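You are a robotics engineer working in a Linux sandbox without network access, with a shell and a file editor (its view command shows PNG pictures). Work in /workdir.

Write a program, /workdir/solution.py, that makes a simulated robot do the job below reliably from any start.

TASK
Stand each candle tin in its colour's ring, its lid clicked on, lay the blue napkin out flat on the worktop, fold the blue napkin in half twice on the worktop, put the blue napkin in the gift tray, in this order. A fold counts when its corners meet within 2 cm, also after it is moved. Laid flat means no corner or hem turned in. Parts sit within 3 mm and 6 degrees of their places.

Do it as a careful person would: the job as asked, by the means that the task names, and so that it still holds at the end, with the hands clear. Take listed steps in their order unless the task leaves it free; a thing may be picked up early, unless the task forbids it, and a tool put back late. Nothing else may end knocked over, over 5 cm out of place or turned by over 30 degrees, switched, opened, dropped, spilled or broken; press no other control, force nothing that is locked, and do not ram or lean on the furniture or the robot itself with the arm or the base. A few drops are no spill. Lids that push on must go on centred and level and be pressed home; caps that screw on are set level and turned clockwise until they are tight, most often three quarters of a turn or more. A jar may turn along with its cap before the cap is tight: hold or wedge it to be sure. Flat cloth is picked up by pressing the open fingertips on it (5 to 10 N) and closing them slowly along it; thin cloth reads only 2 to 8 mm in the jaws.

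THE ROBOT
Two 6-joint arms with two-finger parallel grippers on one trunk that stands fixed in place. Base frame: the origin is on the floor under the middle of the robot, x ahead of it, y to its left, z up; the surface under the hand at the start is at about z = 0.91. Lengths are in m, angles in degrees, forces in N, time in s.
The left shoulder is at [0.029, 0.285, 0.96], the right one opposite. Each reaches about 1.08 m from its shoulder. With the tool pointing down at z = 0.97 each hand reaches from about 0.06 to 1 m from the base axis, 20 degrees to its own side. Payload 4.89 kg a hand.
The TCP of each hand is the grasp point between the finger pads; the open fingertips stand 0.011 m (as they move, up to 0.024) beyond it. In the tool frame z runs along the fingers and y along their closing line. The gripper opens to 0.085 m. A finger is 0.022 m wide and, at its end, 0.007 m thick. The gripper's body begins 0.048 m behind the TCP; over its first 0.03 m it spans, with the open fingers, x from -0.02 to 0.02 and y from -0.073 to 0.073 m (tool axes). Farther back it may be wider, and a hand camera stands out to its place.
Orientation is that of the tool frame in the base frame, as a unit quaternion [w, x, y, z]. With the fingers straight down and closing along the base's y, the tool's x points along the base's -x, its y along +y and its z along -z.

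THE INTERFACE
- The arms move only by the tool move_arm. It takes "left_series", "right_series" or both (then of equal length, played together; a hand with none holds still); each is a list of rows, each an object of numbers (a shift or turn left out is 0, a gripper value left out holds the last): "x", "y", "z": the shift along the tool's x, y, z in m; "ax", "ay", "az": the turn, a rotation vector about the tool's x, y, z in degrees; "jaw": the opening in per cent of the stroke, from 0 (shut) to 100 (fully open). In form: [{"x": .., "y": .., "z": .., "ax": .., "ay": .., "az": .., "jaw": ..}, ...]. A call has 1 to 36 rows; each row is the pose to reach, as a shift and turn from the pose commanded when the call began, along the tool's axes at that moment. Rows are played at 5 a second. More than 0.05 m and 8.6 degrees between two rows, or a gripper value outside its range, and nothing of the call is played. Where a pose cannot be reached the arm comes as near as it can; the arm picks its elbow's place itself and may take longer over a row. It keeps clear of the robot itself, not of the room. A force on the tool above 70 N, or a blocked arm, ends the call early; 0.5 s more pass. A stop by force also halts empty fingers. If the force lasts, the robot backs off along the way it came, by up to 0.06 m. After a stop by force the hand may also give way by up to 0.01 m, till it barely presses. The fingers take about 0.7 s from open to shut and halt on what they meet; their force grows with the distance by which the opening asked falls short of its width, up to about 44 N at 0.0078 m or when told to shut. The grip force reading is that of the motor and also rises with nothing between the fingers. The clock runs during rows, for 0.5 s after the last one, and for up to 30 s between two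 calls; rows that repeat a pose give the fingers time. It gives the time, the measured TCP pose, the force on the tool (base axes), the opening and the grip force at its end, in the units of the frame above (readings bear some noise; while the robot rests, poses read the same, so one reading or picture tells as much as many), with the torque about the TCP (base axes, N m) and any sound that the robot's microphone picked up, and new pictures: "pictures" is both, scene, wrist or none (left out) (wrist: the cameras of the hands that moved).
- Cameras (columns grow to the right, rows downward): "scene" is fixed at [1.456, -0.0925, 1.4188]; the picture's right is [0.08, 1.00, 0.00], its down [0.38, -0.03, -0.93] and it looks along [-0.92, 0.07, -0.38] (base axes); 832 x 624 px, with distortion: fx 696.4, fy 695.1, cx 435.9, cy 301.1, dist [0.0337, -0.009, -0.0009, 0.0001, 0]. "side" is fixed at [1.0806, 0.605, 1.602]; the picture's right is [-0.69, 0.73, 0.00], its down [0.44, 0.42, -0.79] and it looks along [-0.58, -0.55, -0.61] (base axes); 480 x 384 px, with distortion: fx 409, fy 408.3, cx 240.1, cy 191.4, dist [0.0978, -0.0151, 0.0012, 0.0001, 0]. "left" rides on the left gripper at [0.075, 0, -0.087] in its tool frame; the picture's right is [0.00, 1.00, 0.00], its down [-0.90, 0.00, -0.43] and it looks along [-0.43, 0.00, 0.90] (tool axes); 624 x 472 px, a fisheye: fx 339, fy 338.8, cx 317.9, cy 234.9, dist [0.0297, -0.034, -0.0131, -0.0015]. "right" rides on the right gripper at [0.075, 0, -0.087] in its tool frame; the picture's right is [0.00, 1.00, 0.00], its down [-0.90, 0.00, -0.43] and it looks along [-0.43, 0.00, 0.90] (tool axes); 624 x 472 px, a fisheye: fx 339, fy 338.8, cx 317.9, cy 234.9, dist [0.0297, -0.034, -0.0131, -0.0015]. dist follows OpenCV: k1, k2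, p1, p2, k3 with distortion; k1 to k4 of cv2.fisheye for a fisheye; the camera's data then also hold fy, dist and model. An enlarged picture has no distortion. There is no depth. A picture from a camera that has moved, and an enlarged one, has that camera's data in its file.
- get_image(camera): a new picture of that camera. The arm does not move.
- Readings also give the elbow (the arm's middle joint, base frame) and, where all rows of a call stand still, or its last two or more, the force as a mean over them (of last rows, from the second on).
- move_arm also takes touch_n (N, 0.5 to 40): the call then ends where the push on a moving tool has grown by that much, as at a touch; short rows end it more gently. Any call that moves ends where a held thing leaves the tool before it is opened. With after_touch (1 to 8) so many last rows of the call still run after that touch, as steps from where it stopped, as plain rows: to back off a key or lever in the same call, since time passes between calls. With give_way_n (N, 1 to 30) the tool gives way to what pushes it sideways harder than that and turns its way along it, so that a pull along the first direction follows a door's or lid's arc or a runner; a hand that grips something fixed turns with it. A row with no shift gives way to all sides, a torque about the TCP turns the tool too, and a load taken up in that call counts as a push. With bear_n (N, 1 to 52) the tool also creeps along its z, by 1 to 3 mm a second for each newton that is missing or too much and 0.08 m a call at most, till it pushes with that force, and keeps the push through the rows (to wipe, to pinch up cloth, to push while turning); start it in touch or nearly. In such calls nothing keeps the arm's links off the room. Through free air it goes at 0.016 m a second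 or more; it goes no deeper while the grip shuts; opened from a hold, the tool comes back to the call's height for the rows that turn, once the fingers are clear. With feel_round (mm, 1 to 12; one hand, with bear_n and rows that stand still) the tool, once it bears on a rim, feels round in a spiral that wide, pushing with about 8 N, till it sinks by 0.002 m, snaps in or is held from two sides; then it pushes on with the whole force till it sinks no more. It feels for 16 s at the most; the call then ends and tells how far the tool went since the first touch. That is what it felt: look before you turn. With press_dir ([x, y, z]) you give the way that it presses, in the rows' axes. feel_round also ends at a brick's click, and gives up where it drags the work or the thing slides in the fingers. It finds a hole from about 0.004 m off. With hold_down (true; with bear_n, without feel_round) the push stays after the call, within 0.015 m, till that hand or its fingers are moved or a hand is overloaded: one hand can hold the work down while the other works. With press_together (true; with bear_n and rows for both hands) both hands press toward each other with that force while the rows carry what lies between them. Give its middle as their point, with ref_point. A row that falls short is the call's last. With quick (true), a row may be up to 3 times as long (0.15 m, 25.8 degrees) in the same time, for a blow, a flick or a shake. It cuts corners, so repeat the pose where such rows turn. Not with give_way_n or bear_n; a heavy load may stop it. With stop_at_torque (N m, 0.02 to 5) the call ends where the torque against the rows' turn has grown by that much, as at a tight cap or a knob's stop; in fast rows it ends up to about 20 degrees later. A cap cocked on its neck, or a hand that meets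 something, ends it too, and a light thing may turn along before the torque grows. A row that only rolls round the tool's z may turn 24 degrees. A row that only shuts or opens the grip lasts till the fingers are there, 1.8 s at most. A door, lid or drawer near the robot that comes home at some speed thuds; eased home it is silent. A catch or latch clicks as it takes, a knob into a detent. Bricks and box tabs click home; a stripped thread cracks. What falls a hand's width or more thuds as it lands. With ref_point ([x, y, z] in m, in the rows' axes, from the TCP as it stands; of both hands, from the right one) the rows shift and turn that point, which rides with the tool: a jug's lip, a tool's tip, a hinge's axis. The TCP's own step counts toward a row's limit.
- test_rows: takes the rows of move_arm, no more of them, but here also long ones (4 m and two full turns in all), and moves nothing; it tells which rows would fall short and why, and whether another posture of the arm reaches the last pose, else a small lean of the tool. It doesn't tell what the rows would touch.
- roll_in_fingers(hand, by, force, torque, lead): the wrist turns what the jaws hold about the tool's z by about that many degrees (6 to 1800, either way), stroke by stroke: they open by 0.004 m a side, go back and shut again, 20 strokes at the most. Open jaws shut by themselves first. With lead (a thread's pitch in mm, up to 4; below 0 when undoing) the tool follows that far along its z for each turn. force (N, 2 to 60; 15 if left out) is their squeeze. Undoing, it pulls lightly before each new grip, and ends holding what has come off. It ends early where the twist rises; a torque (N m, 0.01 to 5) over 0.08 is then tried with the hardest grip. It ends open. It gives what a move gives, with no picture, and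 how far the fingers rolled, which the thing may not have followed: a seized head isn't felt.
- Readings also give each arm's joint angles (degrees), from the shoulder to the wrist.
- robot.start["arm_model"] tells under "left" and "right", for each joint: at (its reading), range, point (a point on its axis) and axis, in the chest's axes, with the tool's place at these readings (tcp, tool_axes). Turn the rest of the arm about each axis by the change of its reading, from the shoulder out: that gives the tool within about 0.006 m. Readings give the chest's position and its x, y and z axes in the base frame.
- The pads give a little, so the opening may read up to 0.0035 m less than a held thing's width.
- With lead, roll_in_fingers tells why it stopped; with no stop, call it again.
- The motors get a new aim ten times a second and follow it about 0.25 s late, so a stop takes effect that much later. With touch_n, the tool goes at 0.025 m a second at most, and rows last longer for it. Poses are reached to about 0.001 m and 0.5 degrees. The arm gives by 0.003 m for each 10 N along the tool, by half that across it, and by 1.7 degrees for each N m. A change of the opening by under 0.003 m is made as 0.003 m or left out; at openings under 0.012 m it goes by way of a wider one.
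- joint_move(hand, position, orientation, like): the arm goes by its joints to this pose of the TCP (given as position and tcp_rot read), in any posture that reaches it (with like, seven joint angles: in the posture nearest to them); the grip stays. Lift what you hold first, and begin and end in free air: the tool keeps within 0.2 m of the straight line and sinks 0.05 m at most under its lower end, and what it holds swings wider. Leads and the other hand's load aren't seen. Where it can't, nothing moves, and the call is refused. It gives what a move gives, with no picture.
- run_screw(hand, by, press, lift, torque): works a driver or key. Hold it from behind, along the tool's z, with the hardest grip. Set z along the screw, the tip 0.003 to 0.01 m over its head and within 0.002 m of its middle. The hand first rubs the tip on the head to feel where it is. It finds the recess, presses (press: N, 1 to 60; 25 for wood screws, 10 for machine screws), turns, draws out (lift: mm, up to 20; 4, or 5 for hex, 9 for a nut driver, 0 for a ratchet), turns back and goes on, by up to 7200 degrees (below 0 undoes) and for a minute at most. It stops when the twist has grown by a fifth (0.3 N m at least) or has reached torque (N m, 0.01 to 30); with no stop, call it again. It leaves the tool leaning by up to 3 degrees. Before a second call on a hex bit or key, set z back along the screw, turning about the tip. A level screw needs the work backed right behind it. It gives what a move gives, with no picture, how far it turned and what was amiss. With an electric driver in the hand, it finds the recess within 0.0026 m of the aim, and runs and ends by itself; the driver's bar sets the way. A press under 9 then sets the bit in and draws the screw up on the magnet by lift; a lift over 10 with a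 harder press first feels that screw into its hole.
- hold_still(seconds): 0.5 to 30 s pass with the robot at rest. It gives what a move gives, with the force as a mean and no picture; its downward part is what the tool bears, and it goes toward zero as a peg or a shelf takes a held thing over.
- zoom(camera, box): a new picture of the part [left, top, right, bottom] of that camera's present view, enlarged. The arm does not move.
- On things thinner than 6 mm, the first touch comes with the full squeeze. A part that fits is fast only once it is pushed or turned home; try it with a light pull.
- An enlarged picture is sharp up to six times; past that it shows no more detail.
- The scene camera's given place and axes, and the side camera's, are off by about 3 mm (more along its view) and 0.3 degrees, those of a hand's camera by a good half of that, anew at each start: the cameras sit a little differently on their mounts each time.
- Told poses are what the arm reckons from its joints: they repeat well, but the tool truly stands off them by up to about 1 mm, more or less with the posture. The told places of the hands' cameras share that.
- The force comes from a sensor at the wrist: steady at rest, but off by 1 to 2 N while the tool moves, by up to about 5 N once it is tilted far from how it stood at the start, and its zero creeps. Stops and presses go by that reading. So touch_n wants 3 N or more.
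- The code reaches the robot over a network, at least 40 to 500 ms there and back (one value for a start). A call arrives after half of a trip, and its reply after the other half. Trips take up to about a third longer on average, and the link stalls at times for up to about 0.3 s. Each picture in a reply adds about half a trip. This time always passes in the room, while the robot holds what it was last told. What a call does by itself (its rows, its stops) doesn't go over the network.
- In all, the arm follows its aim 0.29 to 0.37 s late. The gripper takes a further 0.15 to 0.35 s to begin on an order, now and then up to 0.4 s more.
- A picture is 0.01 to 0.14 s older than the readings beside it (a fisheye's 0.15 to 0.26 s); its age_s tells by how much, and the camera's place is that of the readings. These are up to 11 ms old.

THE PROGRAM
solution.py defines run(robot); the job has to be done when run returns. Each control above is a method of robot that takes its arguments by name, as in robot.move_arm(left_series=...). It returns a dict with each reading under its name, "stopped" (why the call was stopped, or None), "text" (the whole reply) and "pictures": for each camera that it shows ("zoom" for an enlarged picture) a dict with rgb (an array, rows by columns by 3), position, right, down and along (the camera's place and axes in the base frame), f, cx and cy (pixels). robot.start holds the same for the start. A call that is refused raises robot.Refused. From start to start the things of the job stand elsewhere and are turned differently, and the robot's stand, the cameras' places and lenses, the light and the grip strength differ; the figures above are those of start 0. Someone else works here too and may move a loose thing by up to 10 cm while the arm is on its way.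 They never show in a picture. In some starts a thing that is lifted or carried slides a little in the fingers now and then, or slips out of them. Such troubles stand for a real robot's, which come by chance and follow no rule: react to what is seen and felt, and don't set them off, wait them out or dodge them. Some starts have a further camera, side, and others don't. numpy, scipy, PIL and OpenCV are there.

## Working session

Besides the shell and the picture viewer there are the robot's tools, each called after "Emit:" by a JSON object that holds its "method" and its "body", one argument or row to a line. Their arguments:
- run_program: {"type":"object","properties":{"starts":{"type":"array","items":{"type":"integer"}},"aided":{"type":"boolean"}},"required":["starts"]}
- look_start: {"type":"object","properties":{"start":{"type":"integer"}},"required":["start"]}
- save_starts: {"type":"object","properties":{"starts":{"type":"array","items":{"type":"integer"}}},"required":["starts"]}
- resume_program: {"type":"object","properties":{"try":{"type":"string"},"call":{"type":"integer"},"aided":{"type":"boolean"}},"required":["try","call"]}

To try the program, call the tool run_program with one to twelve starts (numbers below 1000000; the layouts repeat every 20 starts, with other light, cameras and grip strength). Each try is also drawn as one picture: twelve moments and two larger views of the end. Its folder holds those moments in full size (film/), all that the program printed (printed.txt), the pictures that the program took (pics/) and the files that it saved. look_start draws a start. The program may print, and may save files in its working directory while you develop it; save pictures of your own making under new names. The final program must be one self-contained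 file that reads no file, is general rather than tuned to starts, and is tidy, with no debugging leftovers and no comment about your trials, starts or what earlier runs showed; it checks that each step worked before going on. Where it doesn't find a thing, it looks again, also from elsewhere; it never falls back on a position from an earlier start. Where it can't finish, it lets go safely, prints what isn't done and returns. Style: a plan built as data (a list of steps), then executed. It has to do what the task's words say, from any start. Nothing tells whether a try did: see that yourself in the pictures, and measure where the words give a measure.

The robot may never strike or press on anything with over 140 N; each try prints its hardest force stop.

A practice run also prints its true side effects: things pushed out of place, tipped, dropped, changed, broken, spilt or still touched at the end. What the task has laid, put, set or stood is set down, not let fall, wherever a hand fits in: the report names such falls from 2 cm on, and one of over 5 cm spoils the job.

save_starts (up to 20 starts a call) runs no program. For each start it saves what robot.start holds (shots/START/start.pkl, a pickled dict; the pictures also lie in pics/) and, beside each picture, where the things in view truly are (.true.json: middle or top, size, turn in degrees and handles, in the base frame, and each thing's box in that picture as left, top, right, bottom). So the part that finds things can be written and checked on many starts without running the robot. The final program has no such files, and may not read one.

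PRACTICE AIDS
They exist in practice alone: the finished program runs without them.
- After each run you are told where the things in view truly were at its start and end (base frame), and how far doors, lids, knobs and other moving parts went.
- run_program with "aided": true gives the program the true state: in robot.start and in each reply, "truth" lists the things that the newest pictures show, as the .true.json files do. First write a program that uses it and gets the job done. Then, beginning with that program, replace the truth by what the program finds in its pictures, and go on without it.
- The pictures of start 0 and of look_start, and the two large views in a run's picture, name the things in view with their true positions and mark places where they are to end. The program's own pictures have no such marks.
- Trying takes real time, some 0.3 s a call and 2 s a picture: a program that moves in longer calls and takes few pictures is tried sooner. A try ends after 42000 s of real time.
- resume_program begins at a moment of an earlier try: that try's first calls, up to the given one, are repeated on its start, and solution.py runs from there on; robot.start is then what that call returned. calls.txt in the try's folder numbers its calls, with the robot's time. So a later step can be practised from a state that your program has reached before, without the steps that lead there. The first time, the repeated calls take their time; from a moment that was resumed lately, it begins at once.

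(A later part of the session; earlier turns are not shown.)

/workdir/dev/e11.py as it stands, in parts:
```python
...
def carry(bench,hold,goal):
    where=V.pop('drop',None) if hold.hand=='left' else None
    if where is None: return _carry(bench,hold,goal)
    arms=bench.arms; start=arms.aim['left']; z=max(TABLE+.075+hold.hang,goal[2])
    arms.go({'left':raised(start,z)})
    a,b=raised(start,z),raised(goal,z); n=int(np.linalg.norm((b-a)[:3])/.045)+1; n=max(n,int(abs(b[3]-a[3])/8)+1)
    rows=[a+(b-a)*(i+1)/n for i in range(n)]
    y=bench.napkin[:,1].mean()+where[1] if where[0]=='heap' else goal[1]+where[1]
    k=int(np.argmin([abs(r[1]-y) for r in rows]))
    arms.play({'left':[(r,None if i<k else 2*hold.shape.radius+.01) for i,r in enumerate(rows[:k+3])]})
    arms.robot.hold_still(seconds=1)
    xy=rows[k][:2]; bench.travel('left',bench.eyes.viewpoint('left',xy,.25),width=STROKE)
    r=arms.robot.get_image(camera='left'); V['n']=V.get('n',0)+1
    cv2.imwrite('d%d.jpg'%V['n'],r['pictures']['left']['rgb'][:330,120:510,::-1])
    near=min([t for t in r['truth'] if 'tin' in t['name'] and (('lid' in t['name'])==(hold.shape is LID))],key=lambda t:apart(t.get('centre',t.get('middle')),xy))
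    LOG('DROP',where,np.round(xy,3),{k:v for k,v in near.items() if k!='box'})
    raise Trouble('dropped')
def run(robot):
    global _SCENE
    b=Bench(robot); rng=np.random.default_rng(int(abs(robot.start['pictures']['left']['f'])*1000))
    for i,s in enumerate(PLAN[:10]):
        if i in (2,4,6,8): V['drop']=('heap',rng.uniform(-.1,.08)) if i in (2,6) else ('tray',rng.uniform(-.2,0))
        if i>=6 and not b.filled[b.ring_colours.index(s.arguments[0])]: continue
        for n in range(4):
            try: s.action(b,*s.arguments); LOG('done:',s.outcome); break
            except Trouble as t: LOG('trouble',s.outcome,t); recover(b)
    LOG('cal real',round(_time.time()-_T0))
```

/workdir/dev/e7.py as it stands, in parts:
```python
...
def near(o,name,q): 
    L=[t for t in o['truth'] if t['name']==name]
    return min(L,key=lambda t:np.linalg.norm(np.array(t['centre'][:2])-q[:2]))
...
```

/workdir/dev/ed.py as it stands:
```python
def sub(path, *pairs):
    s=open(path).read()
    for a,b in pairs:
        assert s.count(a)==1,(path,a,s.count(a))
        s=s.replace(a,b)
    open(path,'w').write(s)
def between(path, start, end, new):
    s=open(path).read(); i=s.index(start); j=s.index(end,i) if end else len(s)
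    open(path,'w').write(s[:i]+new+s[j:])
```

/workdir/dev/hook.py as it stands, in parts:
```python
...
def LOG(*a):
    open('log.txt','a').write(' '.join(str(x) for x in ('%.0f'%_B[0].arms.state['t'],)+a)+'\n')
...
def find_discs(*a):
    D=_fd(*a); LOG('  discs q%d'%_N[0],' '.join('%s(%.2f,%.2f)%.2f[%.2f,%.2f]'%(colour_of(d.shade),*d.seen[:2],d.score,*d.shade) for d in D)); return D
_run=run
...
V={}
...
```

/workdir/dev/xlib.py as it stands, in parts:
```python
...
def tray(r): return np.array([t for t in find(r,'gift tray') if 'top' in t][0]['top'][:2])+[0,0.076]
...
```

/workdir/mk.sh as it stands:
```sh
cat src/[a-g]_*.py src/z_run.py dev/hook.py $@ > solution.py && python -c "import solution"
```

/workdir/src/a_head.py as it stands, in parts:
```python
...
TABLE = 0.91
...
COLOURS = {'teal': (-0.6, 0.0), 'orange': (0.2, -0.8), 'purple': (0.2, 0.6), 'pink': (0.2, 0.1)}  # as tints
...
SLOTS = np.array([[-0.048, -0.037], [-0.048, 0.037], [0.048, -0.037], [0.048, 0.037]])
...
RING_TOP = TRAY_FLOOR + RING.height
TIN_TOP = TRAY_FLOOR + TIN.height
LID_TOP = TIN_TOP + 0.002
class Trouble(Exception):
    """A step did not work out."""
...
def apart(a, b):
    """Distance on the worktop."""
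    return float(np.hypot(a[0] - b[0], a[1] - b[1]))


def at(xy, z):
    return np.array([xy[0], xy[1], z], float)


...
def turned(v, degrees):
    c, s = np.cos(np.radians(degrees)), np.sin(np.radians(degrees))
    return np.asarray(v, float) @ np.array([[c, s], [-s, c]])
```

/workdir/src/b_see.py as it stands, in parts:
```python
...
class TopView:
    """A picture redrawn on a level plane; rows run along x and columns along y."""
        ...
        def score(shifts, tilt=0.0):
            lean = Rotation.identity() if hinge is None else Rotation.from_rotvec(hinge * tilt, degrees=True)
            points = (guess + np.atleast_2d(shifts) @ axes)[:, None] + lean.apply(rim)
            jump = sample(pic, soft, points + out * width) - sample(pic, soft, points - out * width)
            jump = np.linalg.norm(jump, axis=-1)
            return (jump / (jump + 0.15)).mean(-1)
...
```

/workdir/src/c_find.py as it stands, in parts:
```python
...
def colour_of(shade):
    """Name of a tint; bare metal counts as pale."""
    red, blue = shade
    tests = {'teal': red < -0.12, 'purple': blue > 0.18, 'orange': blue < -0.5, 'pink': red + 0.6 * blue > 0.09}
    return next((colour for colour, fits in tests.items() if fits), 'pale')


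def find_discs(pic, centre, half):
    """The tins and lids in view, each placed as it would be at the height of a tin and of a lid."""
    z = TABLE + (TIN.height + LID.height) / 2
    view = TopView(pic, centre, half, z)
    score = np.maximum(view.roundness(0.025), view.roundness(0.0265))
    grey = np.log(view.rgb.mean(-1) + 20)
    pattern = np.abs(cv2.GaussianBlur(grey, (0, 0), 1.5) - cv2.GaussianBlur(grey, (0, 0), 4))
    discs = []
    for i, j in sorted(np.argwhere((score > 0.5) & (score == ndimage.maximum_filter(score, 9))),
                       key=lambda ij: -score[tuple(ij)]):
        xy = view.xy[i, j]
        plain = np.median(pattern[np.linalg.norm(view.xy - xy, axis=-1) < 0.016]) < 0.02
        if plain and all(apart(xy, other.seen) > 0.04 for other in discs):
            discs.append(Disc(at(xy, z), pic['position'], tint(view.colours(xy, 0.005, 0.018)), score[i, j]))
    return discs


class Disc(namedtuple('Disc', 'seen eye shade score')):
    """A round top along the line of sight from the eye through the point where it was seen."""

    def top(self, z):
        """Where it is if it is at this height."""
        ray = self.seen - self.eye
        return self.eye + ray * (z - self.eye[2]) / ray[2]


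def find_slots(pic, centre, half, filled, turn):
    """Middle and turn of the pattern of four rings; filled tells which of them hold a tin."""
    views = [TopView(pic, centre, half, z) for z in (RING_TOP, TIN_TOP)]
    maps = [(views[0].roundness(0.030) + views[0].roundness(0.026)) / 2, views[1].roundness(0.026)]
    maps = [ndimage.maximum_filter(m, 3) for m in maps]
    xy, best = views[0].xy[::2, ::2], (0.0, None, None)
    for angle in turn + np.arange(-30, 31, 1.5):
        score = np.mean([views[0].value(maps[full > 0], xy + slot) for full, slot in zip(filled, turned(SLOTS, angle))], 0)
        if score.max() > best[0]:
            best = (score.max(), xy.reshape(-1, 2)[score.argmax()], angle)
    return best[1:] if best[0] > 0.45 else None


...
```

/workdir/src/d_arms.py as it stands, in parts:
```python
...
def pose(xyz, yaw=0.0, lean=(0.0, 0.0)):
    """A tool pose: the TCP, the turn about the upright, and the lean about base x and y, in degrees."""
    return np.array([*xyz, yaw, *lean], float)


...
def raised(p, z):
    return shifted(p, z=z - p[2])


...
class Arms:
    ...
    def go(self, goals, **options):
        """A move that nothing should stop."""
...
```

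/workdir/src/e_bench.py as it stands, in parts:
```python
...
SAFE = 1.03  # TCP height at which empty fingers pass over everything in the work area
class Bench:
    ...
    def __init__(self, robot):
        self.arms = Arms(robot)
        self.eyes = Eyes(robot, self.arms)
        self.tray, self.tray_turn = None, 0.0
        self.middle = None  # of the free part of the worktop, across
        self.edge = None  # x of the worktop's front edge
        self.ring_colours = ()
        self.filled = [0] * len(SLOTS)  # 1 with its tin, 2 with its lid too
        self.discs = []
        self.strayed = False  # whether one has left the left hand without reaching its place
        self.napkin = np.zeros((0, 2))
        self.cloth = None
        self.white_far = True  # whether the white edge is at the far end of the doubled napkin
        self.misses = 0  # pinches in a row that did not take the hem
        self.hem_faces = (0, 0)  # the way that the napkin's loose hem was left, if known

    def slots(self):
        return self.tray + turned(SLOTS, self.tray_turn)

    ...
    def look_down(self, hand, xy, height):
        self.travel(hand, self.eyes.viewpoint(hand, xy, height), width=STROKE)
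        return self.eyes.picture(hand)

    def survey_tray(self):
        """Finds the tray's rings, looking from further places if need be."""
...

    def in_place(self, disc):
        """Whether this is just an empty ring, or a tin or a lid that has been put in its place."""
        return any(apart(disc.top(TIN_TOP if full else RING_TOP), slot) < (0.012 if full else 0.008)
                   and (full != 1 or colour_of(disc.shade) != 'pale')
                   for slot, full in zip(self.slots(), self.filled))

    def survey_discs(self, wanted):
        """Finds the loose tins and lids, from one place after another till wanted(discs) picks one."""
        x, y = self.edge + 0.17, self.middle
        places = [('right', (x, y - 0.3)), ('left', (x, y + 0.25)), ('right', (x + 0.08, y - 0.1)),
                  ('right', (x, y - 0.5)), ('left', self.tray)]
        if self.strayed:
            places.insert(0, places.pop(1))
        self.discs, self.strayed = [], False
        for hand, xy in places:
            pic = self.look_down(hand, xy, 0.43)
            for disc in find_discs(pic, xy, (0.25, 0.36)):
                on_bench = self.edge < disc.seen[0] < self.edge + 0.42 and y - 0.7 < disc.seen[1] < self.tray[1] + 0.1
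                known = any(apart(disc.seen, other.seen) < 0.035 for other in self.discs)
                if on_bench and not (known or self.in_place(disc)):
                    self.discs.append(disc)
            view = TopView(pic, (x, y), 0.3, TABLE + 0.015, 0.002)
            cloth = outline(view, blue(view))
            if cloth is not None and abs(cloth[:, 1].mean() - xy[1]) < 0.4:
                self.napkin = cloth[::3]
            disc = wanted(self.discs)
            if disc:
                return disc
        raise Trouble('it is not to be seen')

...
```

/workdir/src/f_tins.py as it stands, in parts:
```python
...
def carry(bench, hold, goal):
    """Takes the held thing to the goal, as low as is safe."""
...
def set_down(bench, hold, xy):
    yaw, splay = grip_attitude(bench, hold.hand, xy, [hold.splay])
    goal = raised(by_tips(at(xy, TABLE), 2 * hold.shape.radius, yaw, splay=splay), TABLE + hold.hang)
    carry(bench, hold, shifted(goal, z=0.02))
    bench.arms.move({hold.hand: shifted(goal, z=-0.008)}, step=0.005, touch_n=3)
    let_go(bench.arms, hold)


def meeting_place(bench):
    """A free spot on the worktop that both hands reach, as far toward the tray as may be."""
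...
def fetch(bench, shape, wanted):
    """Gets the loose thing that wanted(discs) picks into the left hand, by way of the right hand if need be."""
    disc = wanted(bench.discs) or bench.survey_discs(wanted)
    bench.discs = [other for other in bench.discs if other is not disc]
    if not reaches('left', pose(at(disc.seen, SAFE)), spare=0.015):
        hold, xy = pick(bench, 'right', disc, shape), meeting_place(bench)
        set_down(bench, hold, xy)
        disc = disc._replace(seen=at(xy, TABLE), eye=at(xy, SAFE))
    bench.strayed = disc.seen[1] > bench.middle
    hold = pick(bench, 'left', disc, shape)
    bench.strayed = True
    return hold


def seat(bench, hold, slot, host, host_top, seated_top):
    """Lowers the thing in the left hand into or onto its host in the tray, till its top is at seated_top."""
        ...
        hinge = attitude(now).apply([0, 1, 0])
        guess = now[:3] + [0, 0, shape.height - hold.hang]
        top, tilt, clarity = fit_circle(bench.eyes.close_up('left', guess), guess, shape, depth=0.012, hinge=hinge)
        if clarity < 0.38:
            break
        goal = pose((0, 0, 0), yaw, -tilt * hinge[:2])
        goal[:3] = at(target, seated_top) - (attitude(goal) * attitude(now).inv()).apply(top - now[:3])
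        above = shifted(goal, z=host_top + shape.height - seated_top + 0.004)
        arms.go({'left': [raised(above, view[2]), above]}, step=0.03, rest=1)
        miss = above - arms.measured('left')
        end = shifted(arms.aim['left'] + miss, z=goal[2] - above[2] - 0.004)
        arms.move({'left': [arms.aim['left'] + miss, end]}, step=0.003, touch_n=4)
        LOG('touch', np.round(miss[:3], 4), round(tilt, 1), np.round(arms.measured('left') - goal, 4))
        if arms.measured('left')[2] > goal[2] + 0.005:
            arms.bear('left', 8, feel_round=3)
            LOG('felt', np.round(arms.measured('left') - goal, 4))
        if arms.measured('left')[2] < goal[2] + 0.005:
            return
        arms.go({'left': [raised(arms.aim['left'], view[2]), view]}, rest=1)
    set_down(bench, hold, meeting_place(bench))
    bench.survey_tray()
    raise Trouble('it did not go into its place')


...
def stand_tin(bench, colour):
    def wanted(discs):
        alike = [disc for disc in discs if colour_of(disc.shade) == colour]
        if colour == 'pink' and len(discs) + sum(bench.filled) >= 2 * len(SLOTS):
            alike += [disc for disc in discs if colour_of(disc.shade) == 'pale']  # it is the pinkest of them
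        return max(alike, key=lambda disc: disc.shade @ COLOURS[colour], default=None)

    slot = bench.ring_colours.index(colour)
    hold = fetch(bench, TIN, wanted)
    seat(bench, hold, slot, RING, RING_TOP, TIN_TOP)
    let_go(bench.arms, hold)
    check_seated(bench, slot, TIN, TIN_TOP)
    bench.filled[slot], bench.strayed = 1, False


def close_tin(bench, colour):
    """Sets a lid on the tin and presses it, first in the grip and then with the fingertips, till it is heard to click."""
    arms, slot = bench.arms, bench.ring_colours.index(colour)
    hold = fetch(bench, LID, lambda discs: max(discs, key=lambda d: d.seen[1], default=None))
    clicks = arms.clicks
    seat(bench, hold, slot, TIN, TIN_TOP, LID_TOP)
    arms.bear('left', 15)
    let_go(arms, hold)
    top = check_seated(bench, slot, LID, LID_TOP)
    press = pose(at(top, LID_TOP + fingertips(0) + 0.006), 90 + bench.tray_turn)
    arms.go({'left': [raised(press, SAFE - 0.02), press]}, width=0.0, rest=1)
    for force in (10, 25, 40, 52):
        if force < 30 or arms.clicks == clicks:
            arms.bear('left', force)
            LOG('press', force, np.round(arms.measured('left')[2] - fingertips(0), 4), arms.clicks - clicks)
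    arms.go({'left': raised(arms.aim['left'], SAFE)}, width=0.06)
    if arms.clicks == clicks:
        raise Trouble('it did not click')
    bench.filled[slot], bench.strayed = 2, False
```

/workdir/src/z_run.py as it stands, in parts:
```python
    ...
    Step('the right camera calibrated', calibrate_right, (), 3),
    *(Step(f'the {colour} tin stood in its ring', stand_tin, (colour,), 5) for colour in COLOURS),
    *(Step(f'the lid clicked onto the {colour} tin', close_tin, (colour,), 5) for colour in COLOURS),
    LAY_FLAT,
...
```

```bash
cd /workdir && for d in runs/025_start*; do echo "== ${d#*start}"; grep 'DROP\|trouble\|done:' $d/log.txt | grep -v 'dropped\|calibrated\|tray found' | sed -e "s/DROP ('\([a-z]*\)', [-0-9.]*)/DROP \1/" -e "s/'name': //" -e "s/ stood in its ring//" -e "s/the lid clicked onto the/lid/" | cut -c1-140 | awk '{$1=""; printf "%s;",$0} /DROP/{printf "\n"} END{print ""}' | cut -c1-420; done | head -50; python3 - <<'EOF'
import cv2,glob,numpy as np
R=[]
for d in sorted(glob.glob('/workdir/runs/025_start*')):
    T=[cv2.resize(cv2.imread(f),(260,220)) for f in sorted(glob.glob(d+'/d?.jpg'))][:3]
    while len(T)<3: T.append(T[0]*0)
    for t in T: cv2.putText(t,d[-3:],(3,14),0,.5,(0,255,255),1)
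    R.append(np.hstack(T))
cv2.imwrite('/workdir/v/t.jpg',np.vstack([np.hstack(R[i:i+2]) for i in range(0,8,2)]))
EOF
```

```text
== 240
 DROP heap [0.535 0.244] {'candle tin', 'centre': [0.527, 0.212, 0.927], 'size': [0.05, 0.05, 0.034], 'yaw': -83.0, 'tilt': 0, 'foot_top_z;
 done: the teal tin; done: the orange tin; DROP tray [0.616 0.417] {'candle tin', 'centre': [0.622, 0.407, 0.932], 'size': [0.05, 0.05, 0.034], 'yaw': 99.0, 'tilt': 0, 'foot_top_z;
 done: the purple tin; done: the pink tin; DROP heap [0.575 0.125] {'tin lid', 'centre': [0.577, 0.127, 0.926], 'size': [0.056, 0.056, 0.012], 'yaw': -114.0, 'tilt': 18, 'foot_top;
 trouble lid teal tin it is not where it was seen; trouble lid teal tin it is not where it was seen; trouble lid teal tin it is not where it was seen; trouble lid orange tin it is not where it was seen; trouble lid orange tin it is not where it was seen; trouble lid orange tin it is not where it was seen; trouble lid orange tin it is not where it was seen; trouble lid purple tin it is not where it was seen; trouble l
== 241
 trouble the teal tin the fingers did not close on it; DROP heap [ 0.614 -0.046] {'candle tin', 'centre': [0.613, -0.045, 0.928], 'size': [0.05, 0.05, 0.034], 'yaw': 80.0, 'tilt': 0, 'foot_top;
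 done: the teal tin; done: the orange tin; DROP tray [0.623 0.398] {'candle tin', 'centre': [0.646, 0.37, 0.932], 'size': [0.05, 0.05, 0.034], 'yaw': 14.0, 'tilt': 0, 'foot_top_z';
 done: the purple tin; done: the pink tin; DROP heap [0.599 0.228] {'tin lid', 'centre': [0.593, 0.218, 0.916], 'size': [0.056, 0.056, 0.012], 'yaw': -81.0, 'tilt': 0, 'foot_top_z;
 trouble lid teal tin the fingers did not close on it; trouble lid teal tin the fingers did not close on it; trouble lid teal tin the fingers did not close on it; trouble lid orange tin the fingers did not close on it; trouble lid orange tin the fingers did not close on it; trouble lid orange tin the fingers did not close on it; trouble lid orange tin the fingers did not close on it; trouble lid purple tin the finger
== 243
 DROP heap [0.64 0.059] {'candle tin', 'centre': [0.639, 0.057, 0.928], 'size': [0.05, 0.05, 0.034], 'yaw': -115.0, 'tilt': 1, 'foot_top_;
 done: the teal tin; done: the orange tin; DROP tray [0.593 0.452] {'candle tin', 'centre': [0.59, 0.426, 0.932], 'size': [0.05, 0.05, 0.034], 'yaw': 151.0, 'tilt': 0, 'foot_top_z;
 done: the purple tin; done: the pink tin; DROP heap [0.585 0.28 ] {'tin lid', 'centre': [0.575, 0.248, 0.916], 'size': [0.056, 0.056, 0.012], 'yaw': -98.0, 'tilt': 0, 'foot_top_z;
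 trouble lid teal tin the fingers met something on the way down; trouble lid teal tin the fingers met something on the way down; trouble lid teal tin it is not where it was seen; trouble lid orange tin the fingers met something on the way down; trouble lid orange tin the fingers met something on the way down; trouble lid orange tin the fingers did not close on it; trouble lid orange tin the fingers met something on t
== 245
 DROP heap [ 0.642 -0.055] {'candle tin', 'centre': [0.642, -0.05, 0.928], 'size': [0.05, 0.05, 0.034], 'yaw': 169.0, 'tilt': 1, 'foot_top;
 done: the teal tin; done: the orange tin; DROP tray [0.647 0.302] {'candle tin', 'centre': [0.634, 0.267, 0.932], 'size': [0.05, 0.05, 0.034], 'yaw': 39.0, 'tilt': 0, 'foot_top_z;
 done: the purple tin; done: the pink tin; DROP heap [0.656 0.043] {'tin lid', 'centre': [0.666, 0.053, 0.918], 'size': [0.056, 0.056, 0.012], 'yaw': 173.0, 'tilt': 2, 'foot_top_z;
 trouble lid teal tin the fingers did not close on it; trouble lid teal tin the fingers did not close on it; trouble lid teal tin the fingers did not close on it; trouble lid orange tin the fingers did not close on it; trouble lid orange tin the fingers did not close on it; trouble lid orange tin the fingers did not close on it; trouble lid orange tin the fingers did not close on it; trouble lid purple tin the finger
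== 247
 DROP heap [ 0.526 -0.037] {'candle tin', 'centre': [0.528, -0.037, 0.928], 'size': [0.05, 0.05, 0.034], 'yaw': 42.0, 'tilt': 1, 'foot_top;
 done: the teal tin; done: the orange tin; DROP tray [0.542 0.402] {'candle tin', 'centre': [0.545, 0.383, 0.932], 'size': [0.05, 0.05, 0.034], 'yaw': -150.0, 'tilt': 0, 'foot_top;
 done: the purple tin; done: the pink tin; DROP heap [0.533 0.228] {'tin lid', 'centre': [0.585, 0.247, 0.93], 'size': [0.056, 0.056, 0.012], 'yaw': -7.0, 'tilt': 147, 'foot_top_z;
 trouble lid teal tin the fingers did not close on it; trouble lid teal tin the fingers did not close on it; trouble lid teal tin the fingers did not close on it; trouble lid orange tin the fingers did not close on it; trouble lid orange tin the fingers did not close on it; trouble lid orange tin the fingers did not close on it; trouble lid orange tin the fingers did not close on it; trouble lid purple tin the finger
== 252
 DROP heap [0.582 0.127] {'candle tin', 'centre': [0.594, 0.134, 0.927], 'size': [0.05, 0.05, 0.034], 'yaw': -108.0, 'tilt': 0, 'foot_top_;
 done: the teal tin; done: the orange tin; DROP tray [0.591 0.302] {'candle tin', 'centre': [0.592, 0.288, 0.932], 'size': [0.05, 0.05, 0.034], 'yaw': 4.0, 'tilt': 0, 'foot_top_z';
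 done: the purple tin; done: the pink tin; DROP heap [0.583 0.142] {'tin lid', 'centre': [0.585, 0.158, 0.935], 'size': [0.056, 0.056, 0.012], 'yaw': -173.0, 'tilt': 53, 'foot_top;
 trouble lid teal tin the fingers did not close on it; trouble lid teal tin the fingers did not close on it; trouble lid teal tin the fingers did not close on it; trouble lid orange tin the fingers did not close on it; trouble lid orange tin the fingers did not close on it; trouble lid orange tin the fingers did not close on it; trouble lid orange tin the fingers did not close on it; trouble lid purple tin the finger
== 253
 DROP heap [ 0.551 -0.095] {'candle tin', 'centre': [0.524, -0.064, 0.935], 'size': [0.05, 0.05, 0.034], 'yaw': -175.0, 'tilt': 90, 'foot_;
 trouble the teal tin it is not to be seen; trouble the teal tin it is not to be seen; trouble the teal tin it is not to be seen; trouble the orange tin the fingers did not close on it; done: the orange tin; DROP tray [0.58 0.301] {'candle tin', 'centre': [0.57, 0.279, 0.932], 'size': [0.05, 0.05, 0.034], 'yaw': 105.0, 'tilt': 0, 'foot_top_z;
 done: the purple tin; done: the pink tin; DROP heap [0.604 0.129] {'tin lid', 'centre': [0.596, 0.213, 0.921], 'size': [0.056, 0.056, 0.012], 'yaw': -33.0, 'tilt': 0, 'foot_top_z;
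 trouble lid orange tin it is not where it was seen; trouble lid orange tin the fingers met something on the way down; trouble lid orange tin the fingers did not close on it; trouble lid purple tin the fingers met something on the way down; trouble lid purple tin the fingers did not close on it; trouble lid purple tin it is not where it was seen; trouble lid purple tin it is not where it was seen; trouble lid pink ti
== 257
 DROP heap [ 0.509 -0.019] {'candle tin', 'centre': [0.506, 0.01, 0.928], 'size': [0.05, 0.05, 0.034], 'yaw': -48.0, 'tilt': 1, 'foot_top_;
 done: the teal tin; done: the orange tin; DROP tray [0.535 0.348] {'candle tin', 'centre': [0.522, 0.337, 0.932], 'size': [0.05, 0.05, 0.034], 'yaw': 101.0, 'tilt': 0, 'foot_top_;
 done: the purple tin; done: the pink tin; DROP heap [0.534 0.077] {'tin lid', 'centre': [0.537, 0.075, 0.925], 'size': [0.056, 0.056, 0.012], 'yaw': 154.0, 'tilt': 18, 'foot_top_;
 trouble lid teal tin the fingers met something on the way down; trouble lid teal tin the fingers met something on the way down; trouble lid teal tin the fingers met something on the way down; trouble lid orange tin the fingers met something on the way down; trouble lid orange tin the fingers met something on the way down; trouble lid orange tin the fingers met something on the way down; trouble lid orange tin the fi
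```

View /workdir/v/t.jpg

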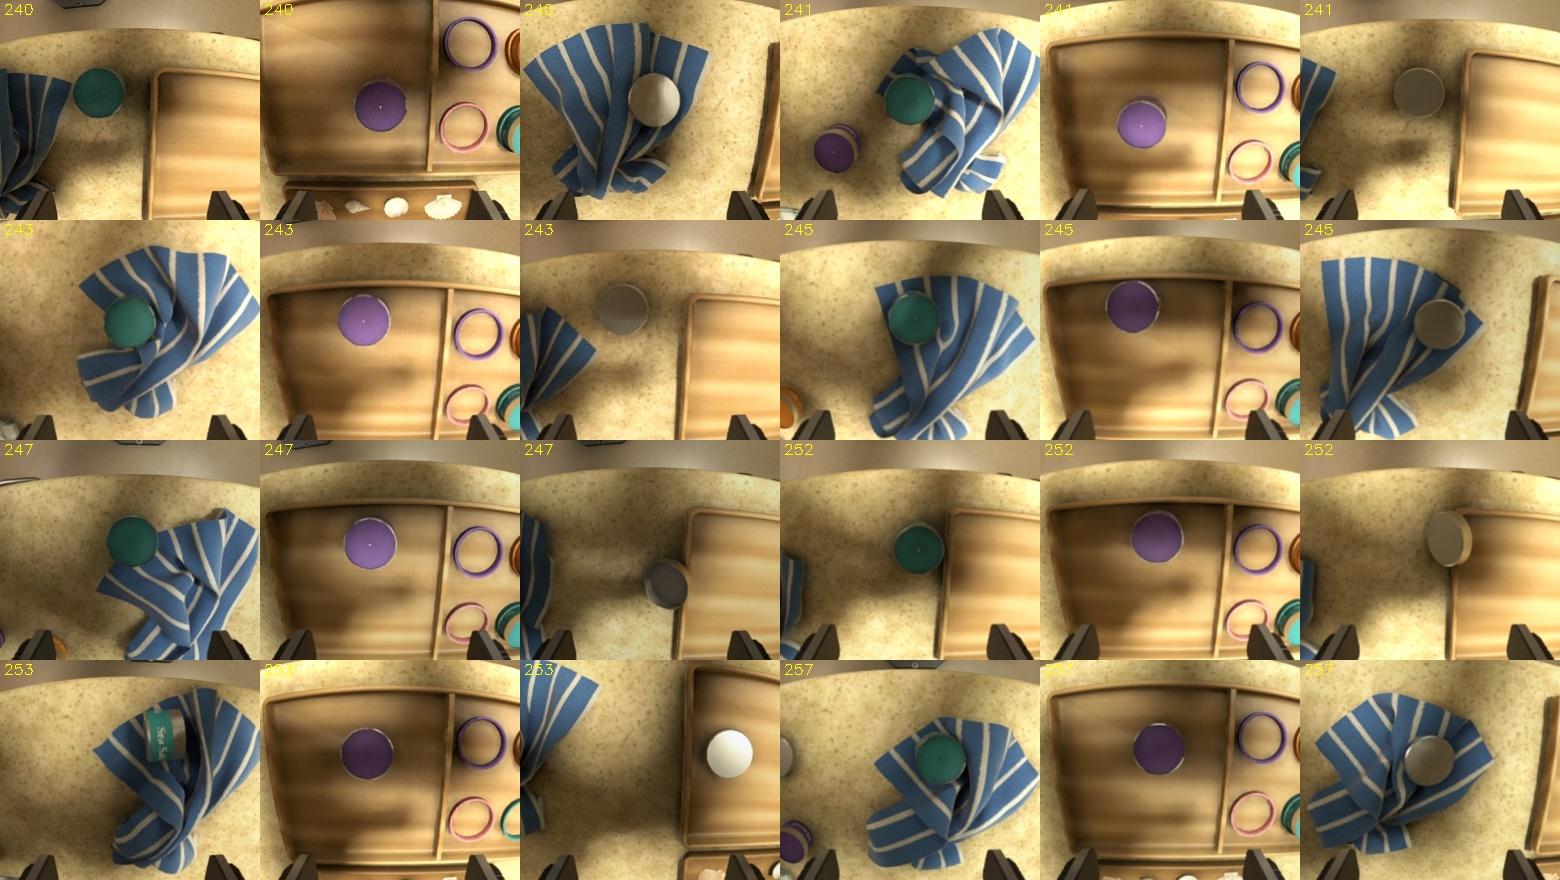

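```bash
cd /workdir && for s in 241 243 240 257; do echo == $s; awk '/tin lid/&&/DROP/{f=1} f' runs/025_start$s/log.txt | sed -n '3,8p' | cut -c1-260; done
```

```text
== 241
359   discs q39 teal(0.71,0.58)0.90[-0.58,-0.09] pale(0.61,0.58)0.84[0.05,-0.46] pale(0.70,0.50)0.83[0.06,-0.06] purple(0.61,0.51)0.83[0.22,0.30] pale(0.59,0.22)0.80[0.08,-0.21] pale(0.81,0.48)0.59[0.00,-0.02] pale(0.87,0.37)0.53[0.00,-0.03]
364   fit q40 lid [0.608  0.5773 0.9354] [-0.  -7.6 13.4] 0.0 0.46
371 trouble the lid clicked onto the teal tin the fingers did not close on it
379   discs q41 teal(0.70,0.58)0.92[-0.58,-0.09] purple(0.61,0.51)0.84[0.22,0.29] pale(0.70,0.50)0.82[0.00,-0.04] pale(0.59,0.22)0.81[0.09,-0.21] pale(0.61,0.58)0.80[0.00,-0.45] pale(0.81,0.48)0.59[0.00,-0.00]
384   fit q42 lid [0.6079 0.5777 0.936 ] [-0.1 -7.3 14. ] 0.0 0.47
391 trouble the lid clicked onto the teal tin the fingers did not close on it
== 243
282   discs q35 teal(0.71,0.64)0.92[-0.57,-0.09] pink(0.71,0.56)0.85[0.16,-0.06] purple(0.61,0.56)0.82[0.25,0.30] pale(0.58,0.25)0.81[0.12,-0.22] orange(0.61,0.63)0.79[0.09,-0.51] pale(0.81,0.53)0.62[0.00,-0.14]
285   fit q36 lid [0.8135 0.5373 0.9187] [-2.1 -0.2 -3.3] 0.0 0.43
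290 trouble the lid clicked onto the teal tin the fingers met something on the way down
296   discs q37 teal(0.71,0.64)0.92[-0.57,-0.09] pink(0.71,0.56)0.87[0.16,-0.06] purple(0.61,0.56)0.83[0.25,0.30] orange(0.61,0.63)0.80[0.10,-0.51] pale(0.58,0.25)0.75[0.12,-0.22] pale(0.81,0.54)0.60[0.00,-0.14]
300   fit q38 lid [0.8138 0.5375 0.9186] [-0.7 -2.2 -3.4] 0.0 0.43
305 trouble the lid clicked onto the teal tin the fingers met something on the way down
== 240
302   discs q35 pale(0.58,0.13)0.96[0.01,-0.08] teal(0.65,0.58)0.92[-0.57,-0.11] pink(0.65,0.51)0.87[0.23,-0.07] purple(0.56,0.51)0.84[0.25,0.29] orange(0.56,0.58)0.82[0.20,-0.52] pale(0.75,0.48)0.54[0.04,-0.18]
306   fit q36 lid [0.7631 0.4885 0.918 ] [ 4.8  3.1 -4. ] 0.0 0.38
306   fit q37 lid [0.7461 0.4819 0.9573] [-2.5  4.5 15.3] 0.0 0.23
306   fit q38 lid [0.7374 0.4776 0.9753] [-1.7  8.2 13.3] 0.0 0.19
306 trouble the lid clicked onto the teal tin it is not where it was seen
316   discs q39 pale(0.58,0.13)0.95[0.02,-0.08] teal(0.65,0.58)0.91[-0.57,-0.11] purple(0.56,0.51)0.86[0.25,0.29] pink(0.65,0.51)0.85[0.23,-0.07] orange(0.56,0.58)0.80[0.20,-0.52] pale(0.75,0.48)0.58[0.04,-0.17]
== 257
324   discs q34 pale(0.53,0.08)0.94[0.02,-0.14] teal(0.61,0.53)0.91[-0.62,-0.09] pink(0.60,0.46)0.88[0.24,-0.06] purple(0.51,0.46)0.85[0.21,0.31] orange(0.51,0.53)0.82[0.21,-0.56] pale(0.71,0.43)0.61[0.02,-0.18]
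328   fit q35 lid [0.7135 0.4365 0.9184] [-1.   1.1 -3.6] 0.0 0.44
334 trouble the lid clicked onto the teal tin the fingers met something on the way down
343   discs q36 pale(0.54,0.08)0.95[0.02,-0.14] teal(0.61,0.53)0.91[-0.62,-0.09] pink(0.60,0.46)0.89[0.24,-0.06] purple(0.51,0.46)0.84[0.22,0.31] orange(0.51,0.53)0.84[0.21,-0.57] pale(0.71,0.43)0.58[0.02,-0.18]
348   fit q37 lid [0.714  0.4372 0.9173] [-1.6  1.9 -4.7] 0.0 0.45
354 trouble the lid clicked onto the teal tin the fingers met something on the way down
```

```bash
cd /workdir && cat > /tmp/ed3.py <<'EOF'
import sys; sys.path.insert(0,'dev')
from ed import *
E='src/e_bench.py'
between(E,'    def in_place(','            view = TopView(pic, (x, y), 0.3','''    def is_loose(self, disc):
        """Whether the disc lies in the work area, and is neither an empty ring nor something put in its place."""
        x, y = disc.seen[:2] - [self.edge, self.tray[1]]
        in_place = any(apart(disc.top(TIN_TOP if full else RING_TOP), slot) < (0.012 if full else 0.008)
                       for slot, full in zip(self.slots(), self.filled))
        return -1.17 < y < 0.1 and 0 < x < (0.42 if y < -0.32 else 0.25) and not in_place

    def survey_discs(self, wanted):
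        """Finds the loose tins and lids, from one place after another till wanted(discs) picks one."""
        x, y = self.edge + 0.17, self.middle
        places = [('right', (x, y - 0.3)), ('left', (x, y + 0.25)), ('right', (x + 0.08, y - 0.1)),
                  ('right', (x, y - 0.5)), ('left', self.tray)]
        if self.strayed:
            places.insert(0, places.pop(1))
        self.discs, self.strayed = [], False
        for hand, xy in places:
            pic = self.look_down(hand, xy, 0.43)
            for disc in filter(self.is_loose, find_discs(pic, xy, (0.25, 0.36))):
                if all(apart(disc.seen, other.seen) > 0.035 for other in self.discs):
                    self.discs.append(disc)
''')
sub(E,("self.filled = [0] * len(SLOTS)  # 1 with its tin, 2 with its lid too","self.filled = [False] * len(SLOTS)"),
("        self.strayed = False  # whether one has left the left hand without reaching its place\n",
 "        self.strayed = False  # whether one was lost on its way to the tray\n        self.unseated = None  # one that was left over its place without being found to sit there\n"))
sub('src/c_find.py',("maps[full > 0]","maps[full]"),
('''        return self.eye + ray * (z - self.eye[2]) / ray[2]
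''','''        return self.eye + ray * (z - self.eye[2]) / ray[2]


def disc_at(xy):
    return Disc(at(xy, TABLE), at(xy, TABLE + 1), None)
'''),
("'seen eye shade score'","'seen eye shade'"),(", 0.018)), score[i, j]))",", 0.018))))"))
sub('dev/hook.py',("%.2f[%.2f,%.2f]'%(colour_of(d.shade),*d.seen[:2],d.score,*d.shade)","[%.2f,%.2f]'%(colour_of(d.shade),*d.seen[:2],*d.shade)"))
F='src/f_tins.py'
sub(F,('''    disc = wanted(bench.discs) or bench.survey_discs(wanted)
''','''    disc, bench.unseated = bench.unseated or wanted(bench.discs) or bench.survey_discs(wanted), None
'''),
("        disc = disc._replace(seen=at(xy, TABLE), eye=at(xy, SAFE))\n","        disc = disc_at(xy)\n"),
('''        arms.go({'left': [raised(above, view[2]), above]}, step=0.03, rest=1)
''','''        bench.unseated = disc_at(target)
        arms.go({'left': [raised(above, view[2]), above]}, step=0.03, rest=1)
'''),
('''    set_down(bench, hold, meeting_place(bench))
    bench.survey_tray()
''','''    bench.unseated = None
    set_down(bench, hold, meeting_place(bench))
    bench.survey_tray()
'''),
('''        alike = [disc for disc in discs if colour_of(disc.shade) == colour]
        if colour == 'pink' and len(discs) + sum(bench.filled) >= 2 * len(SLOTS):
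            alike += [disc for disc in discs if colour_of(disc.shade) == 'pale']  # it is the pinkest of them
        return max(alike, key=lambda disc: disc.shade @ COLOURS[colour], default=None)
''','''        all_seen = len(discs) + sum(bench.filled) >= 2 * len(SLOTS)  # then it is among them, however pale it looks
        alike = [disc for disc in discs if colour_of(disc.shade) in (colour, all_seen and 'pale')]
        return max(alike, key=lambda disc: disc.shade @ COLOURS[colour], default=None)
'''),
("    bench.filled[slot], bench.strayed = 1, False\n","    bench.filled[slot], bench.strayed, bench.unseated = True, False, None\n"),
("    bench.filled[slot], bench.strayed = 2, False\n","    bench.strayed, bench.unseated = False, None\n"))
sub('dev/e11.py',("if i in (2,4,6,8): V['drop']=('heap',rng.uniform(-.1,.08)) if i in (2,6) else ('tray',rng.uniform(-.2,0))",
 "if i in (5,7,8,9): V['drop']=('heap',rng.uniform(-.07,.03)) if i in (8,9) else ('tray',rng.uniform(-.1,0.03))\n        if i in (3,6): V['miss']=True"),
 ("def run(robot):","_seat=seat\ndef seat(bench,hold,slot,host,host_top,seated_top):\n    if not V.pop('miss',0): return _seat(bench,hold,slot,host,host_top,seated_top)\n    xy=bench.slots()[slot]; a=np.random.uniform(0,360); g=pose(at(xy+turned([.007,0],a),host_top+.004+hold.hang),90)\n    carry(bench,hold,raised(g,LID_TOP+.014+hold.hang)); bench.arms.go({'left':g}); bench.unseated=disc_at(xy); LOG('DROP miss'); raise Trouble('dropped')\ndef run(robot):"),
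 ("bench.napkin[:,1].mean()","(bench.middle+.02)"),
 ("{k:v for k,v in near.items() if k!='box'}","near['name'],near['centre'],near['tilt']"))
EOF
python3 /tmp/ed3.py && ./mk.sh dev/e11.py
```

```text
(no output)
```

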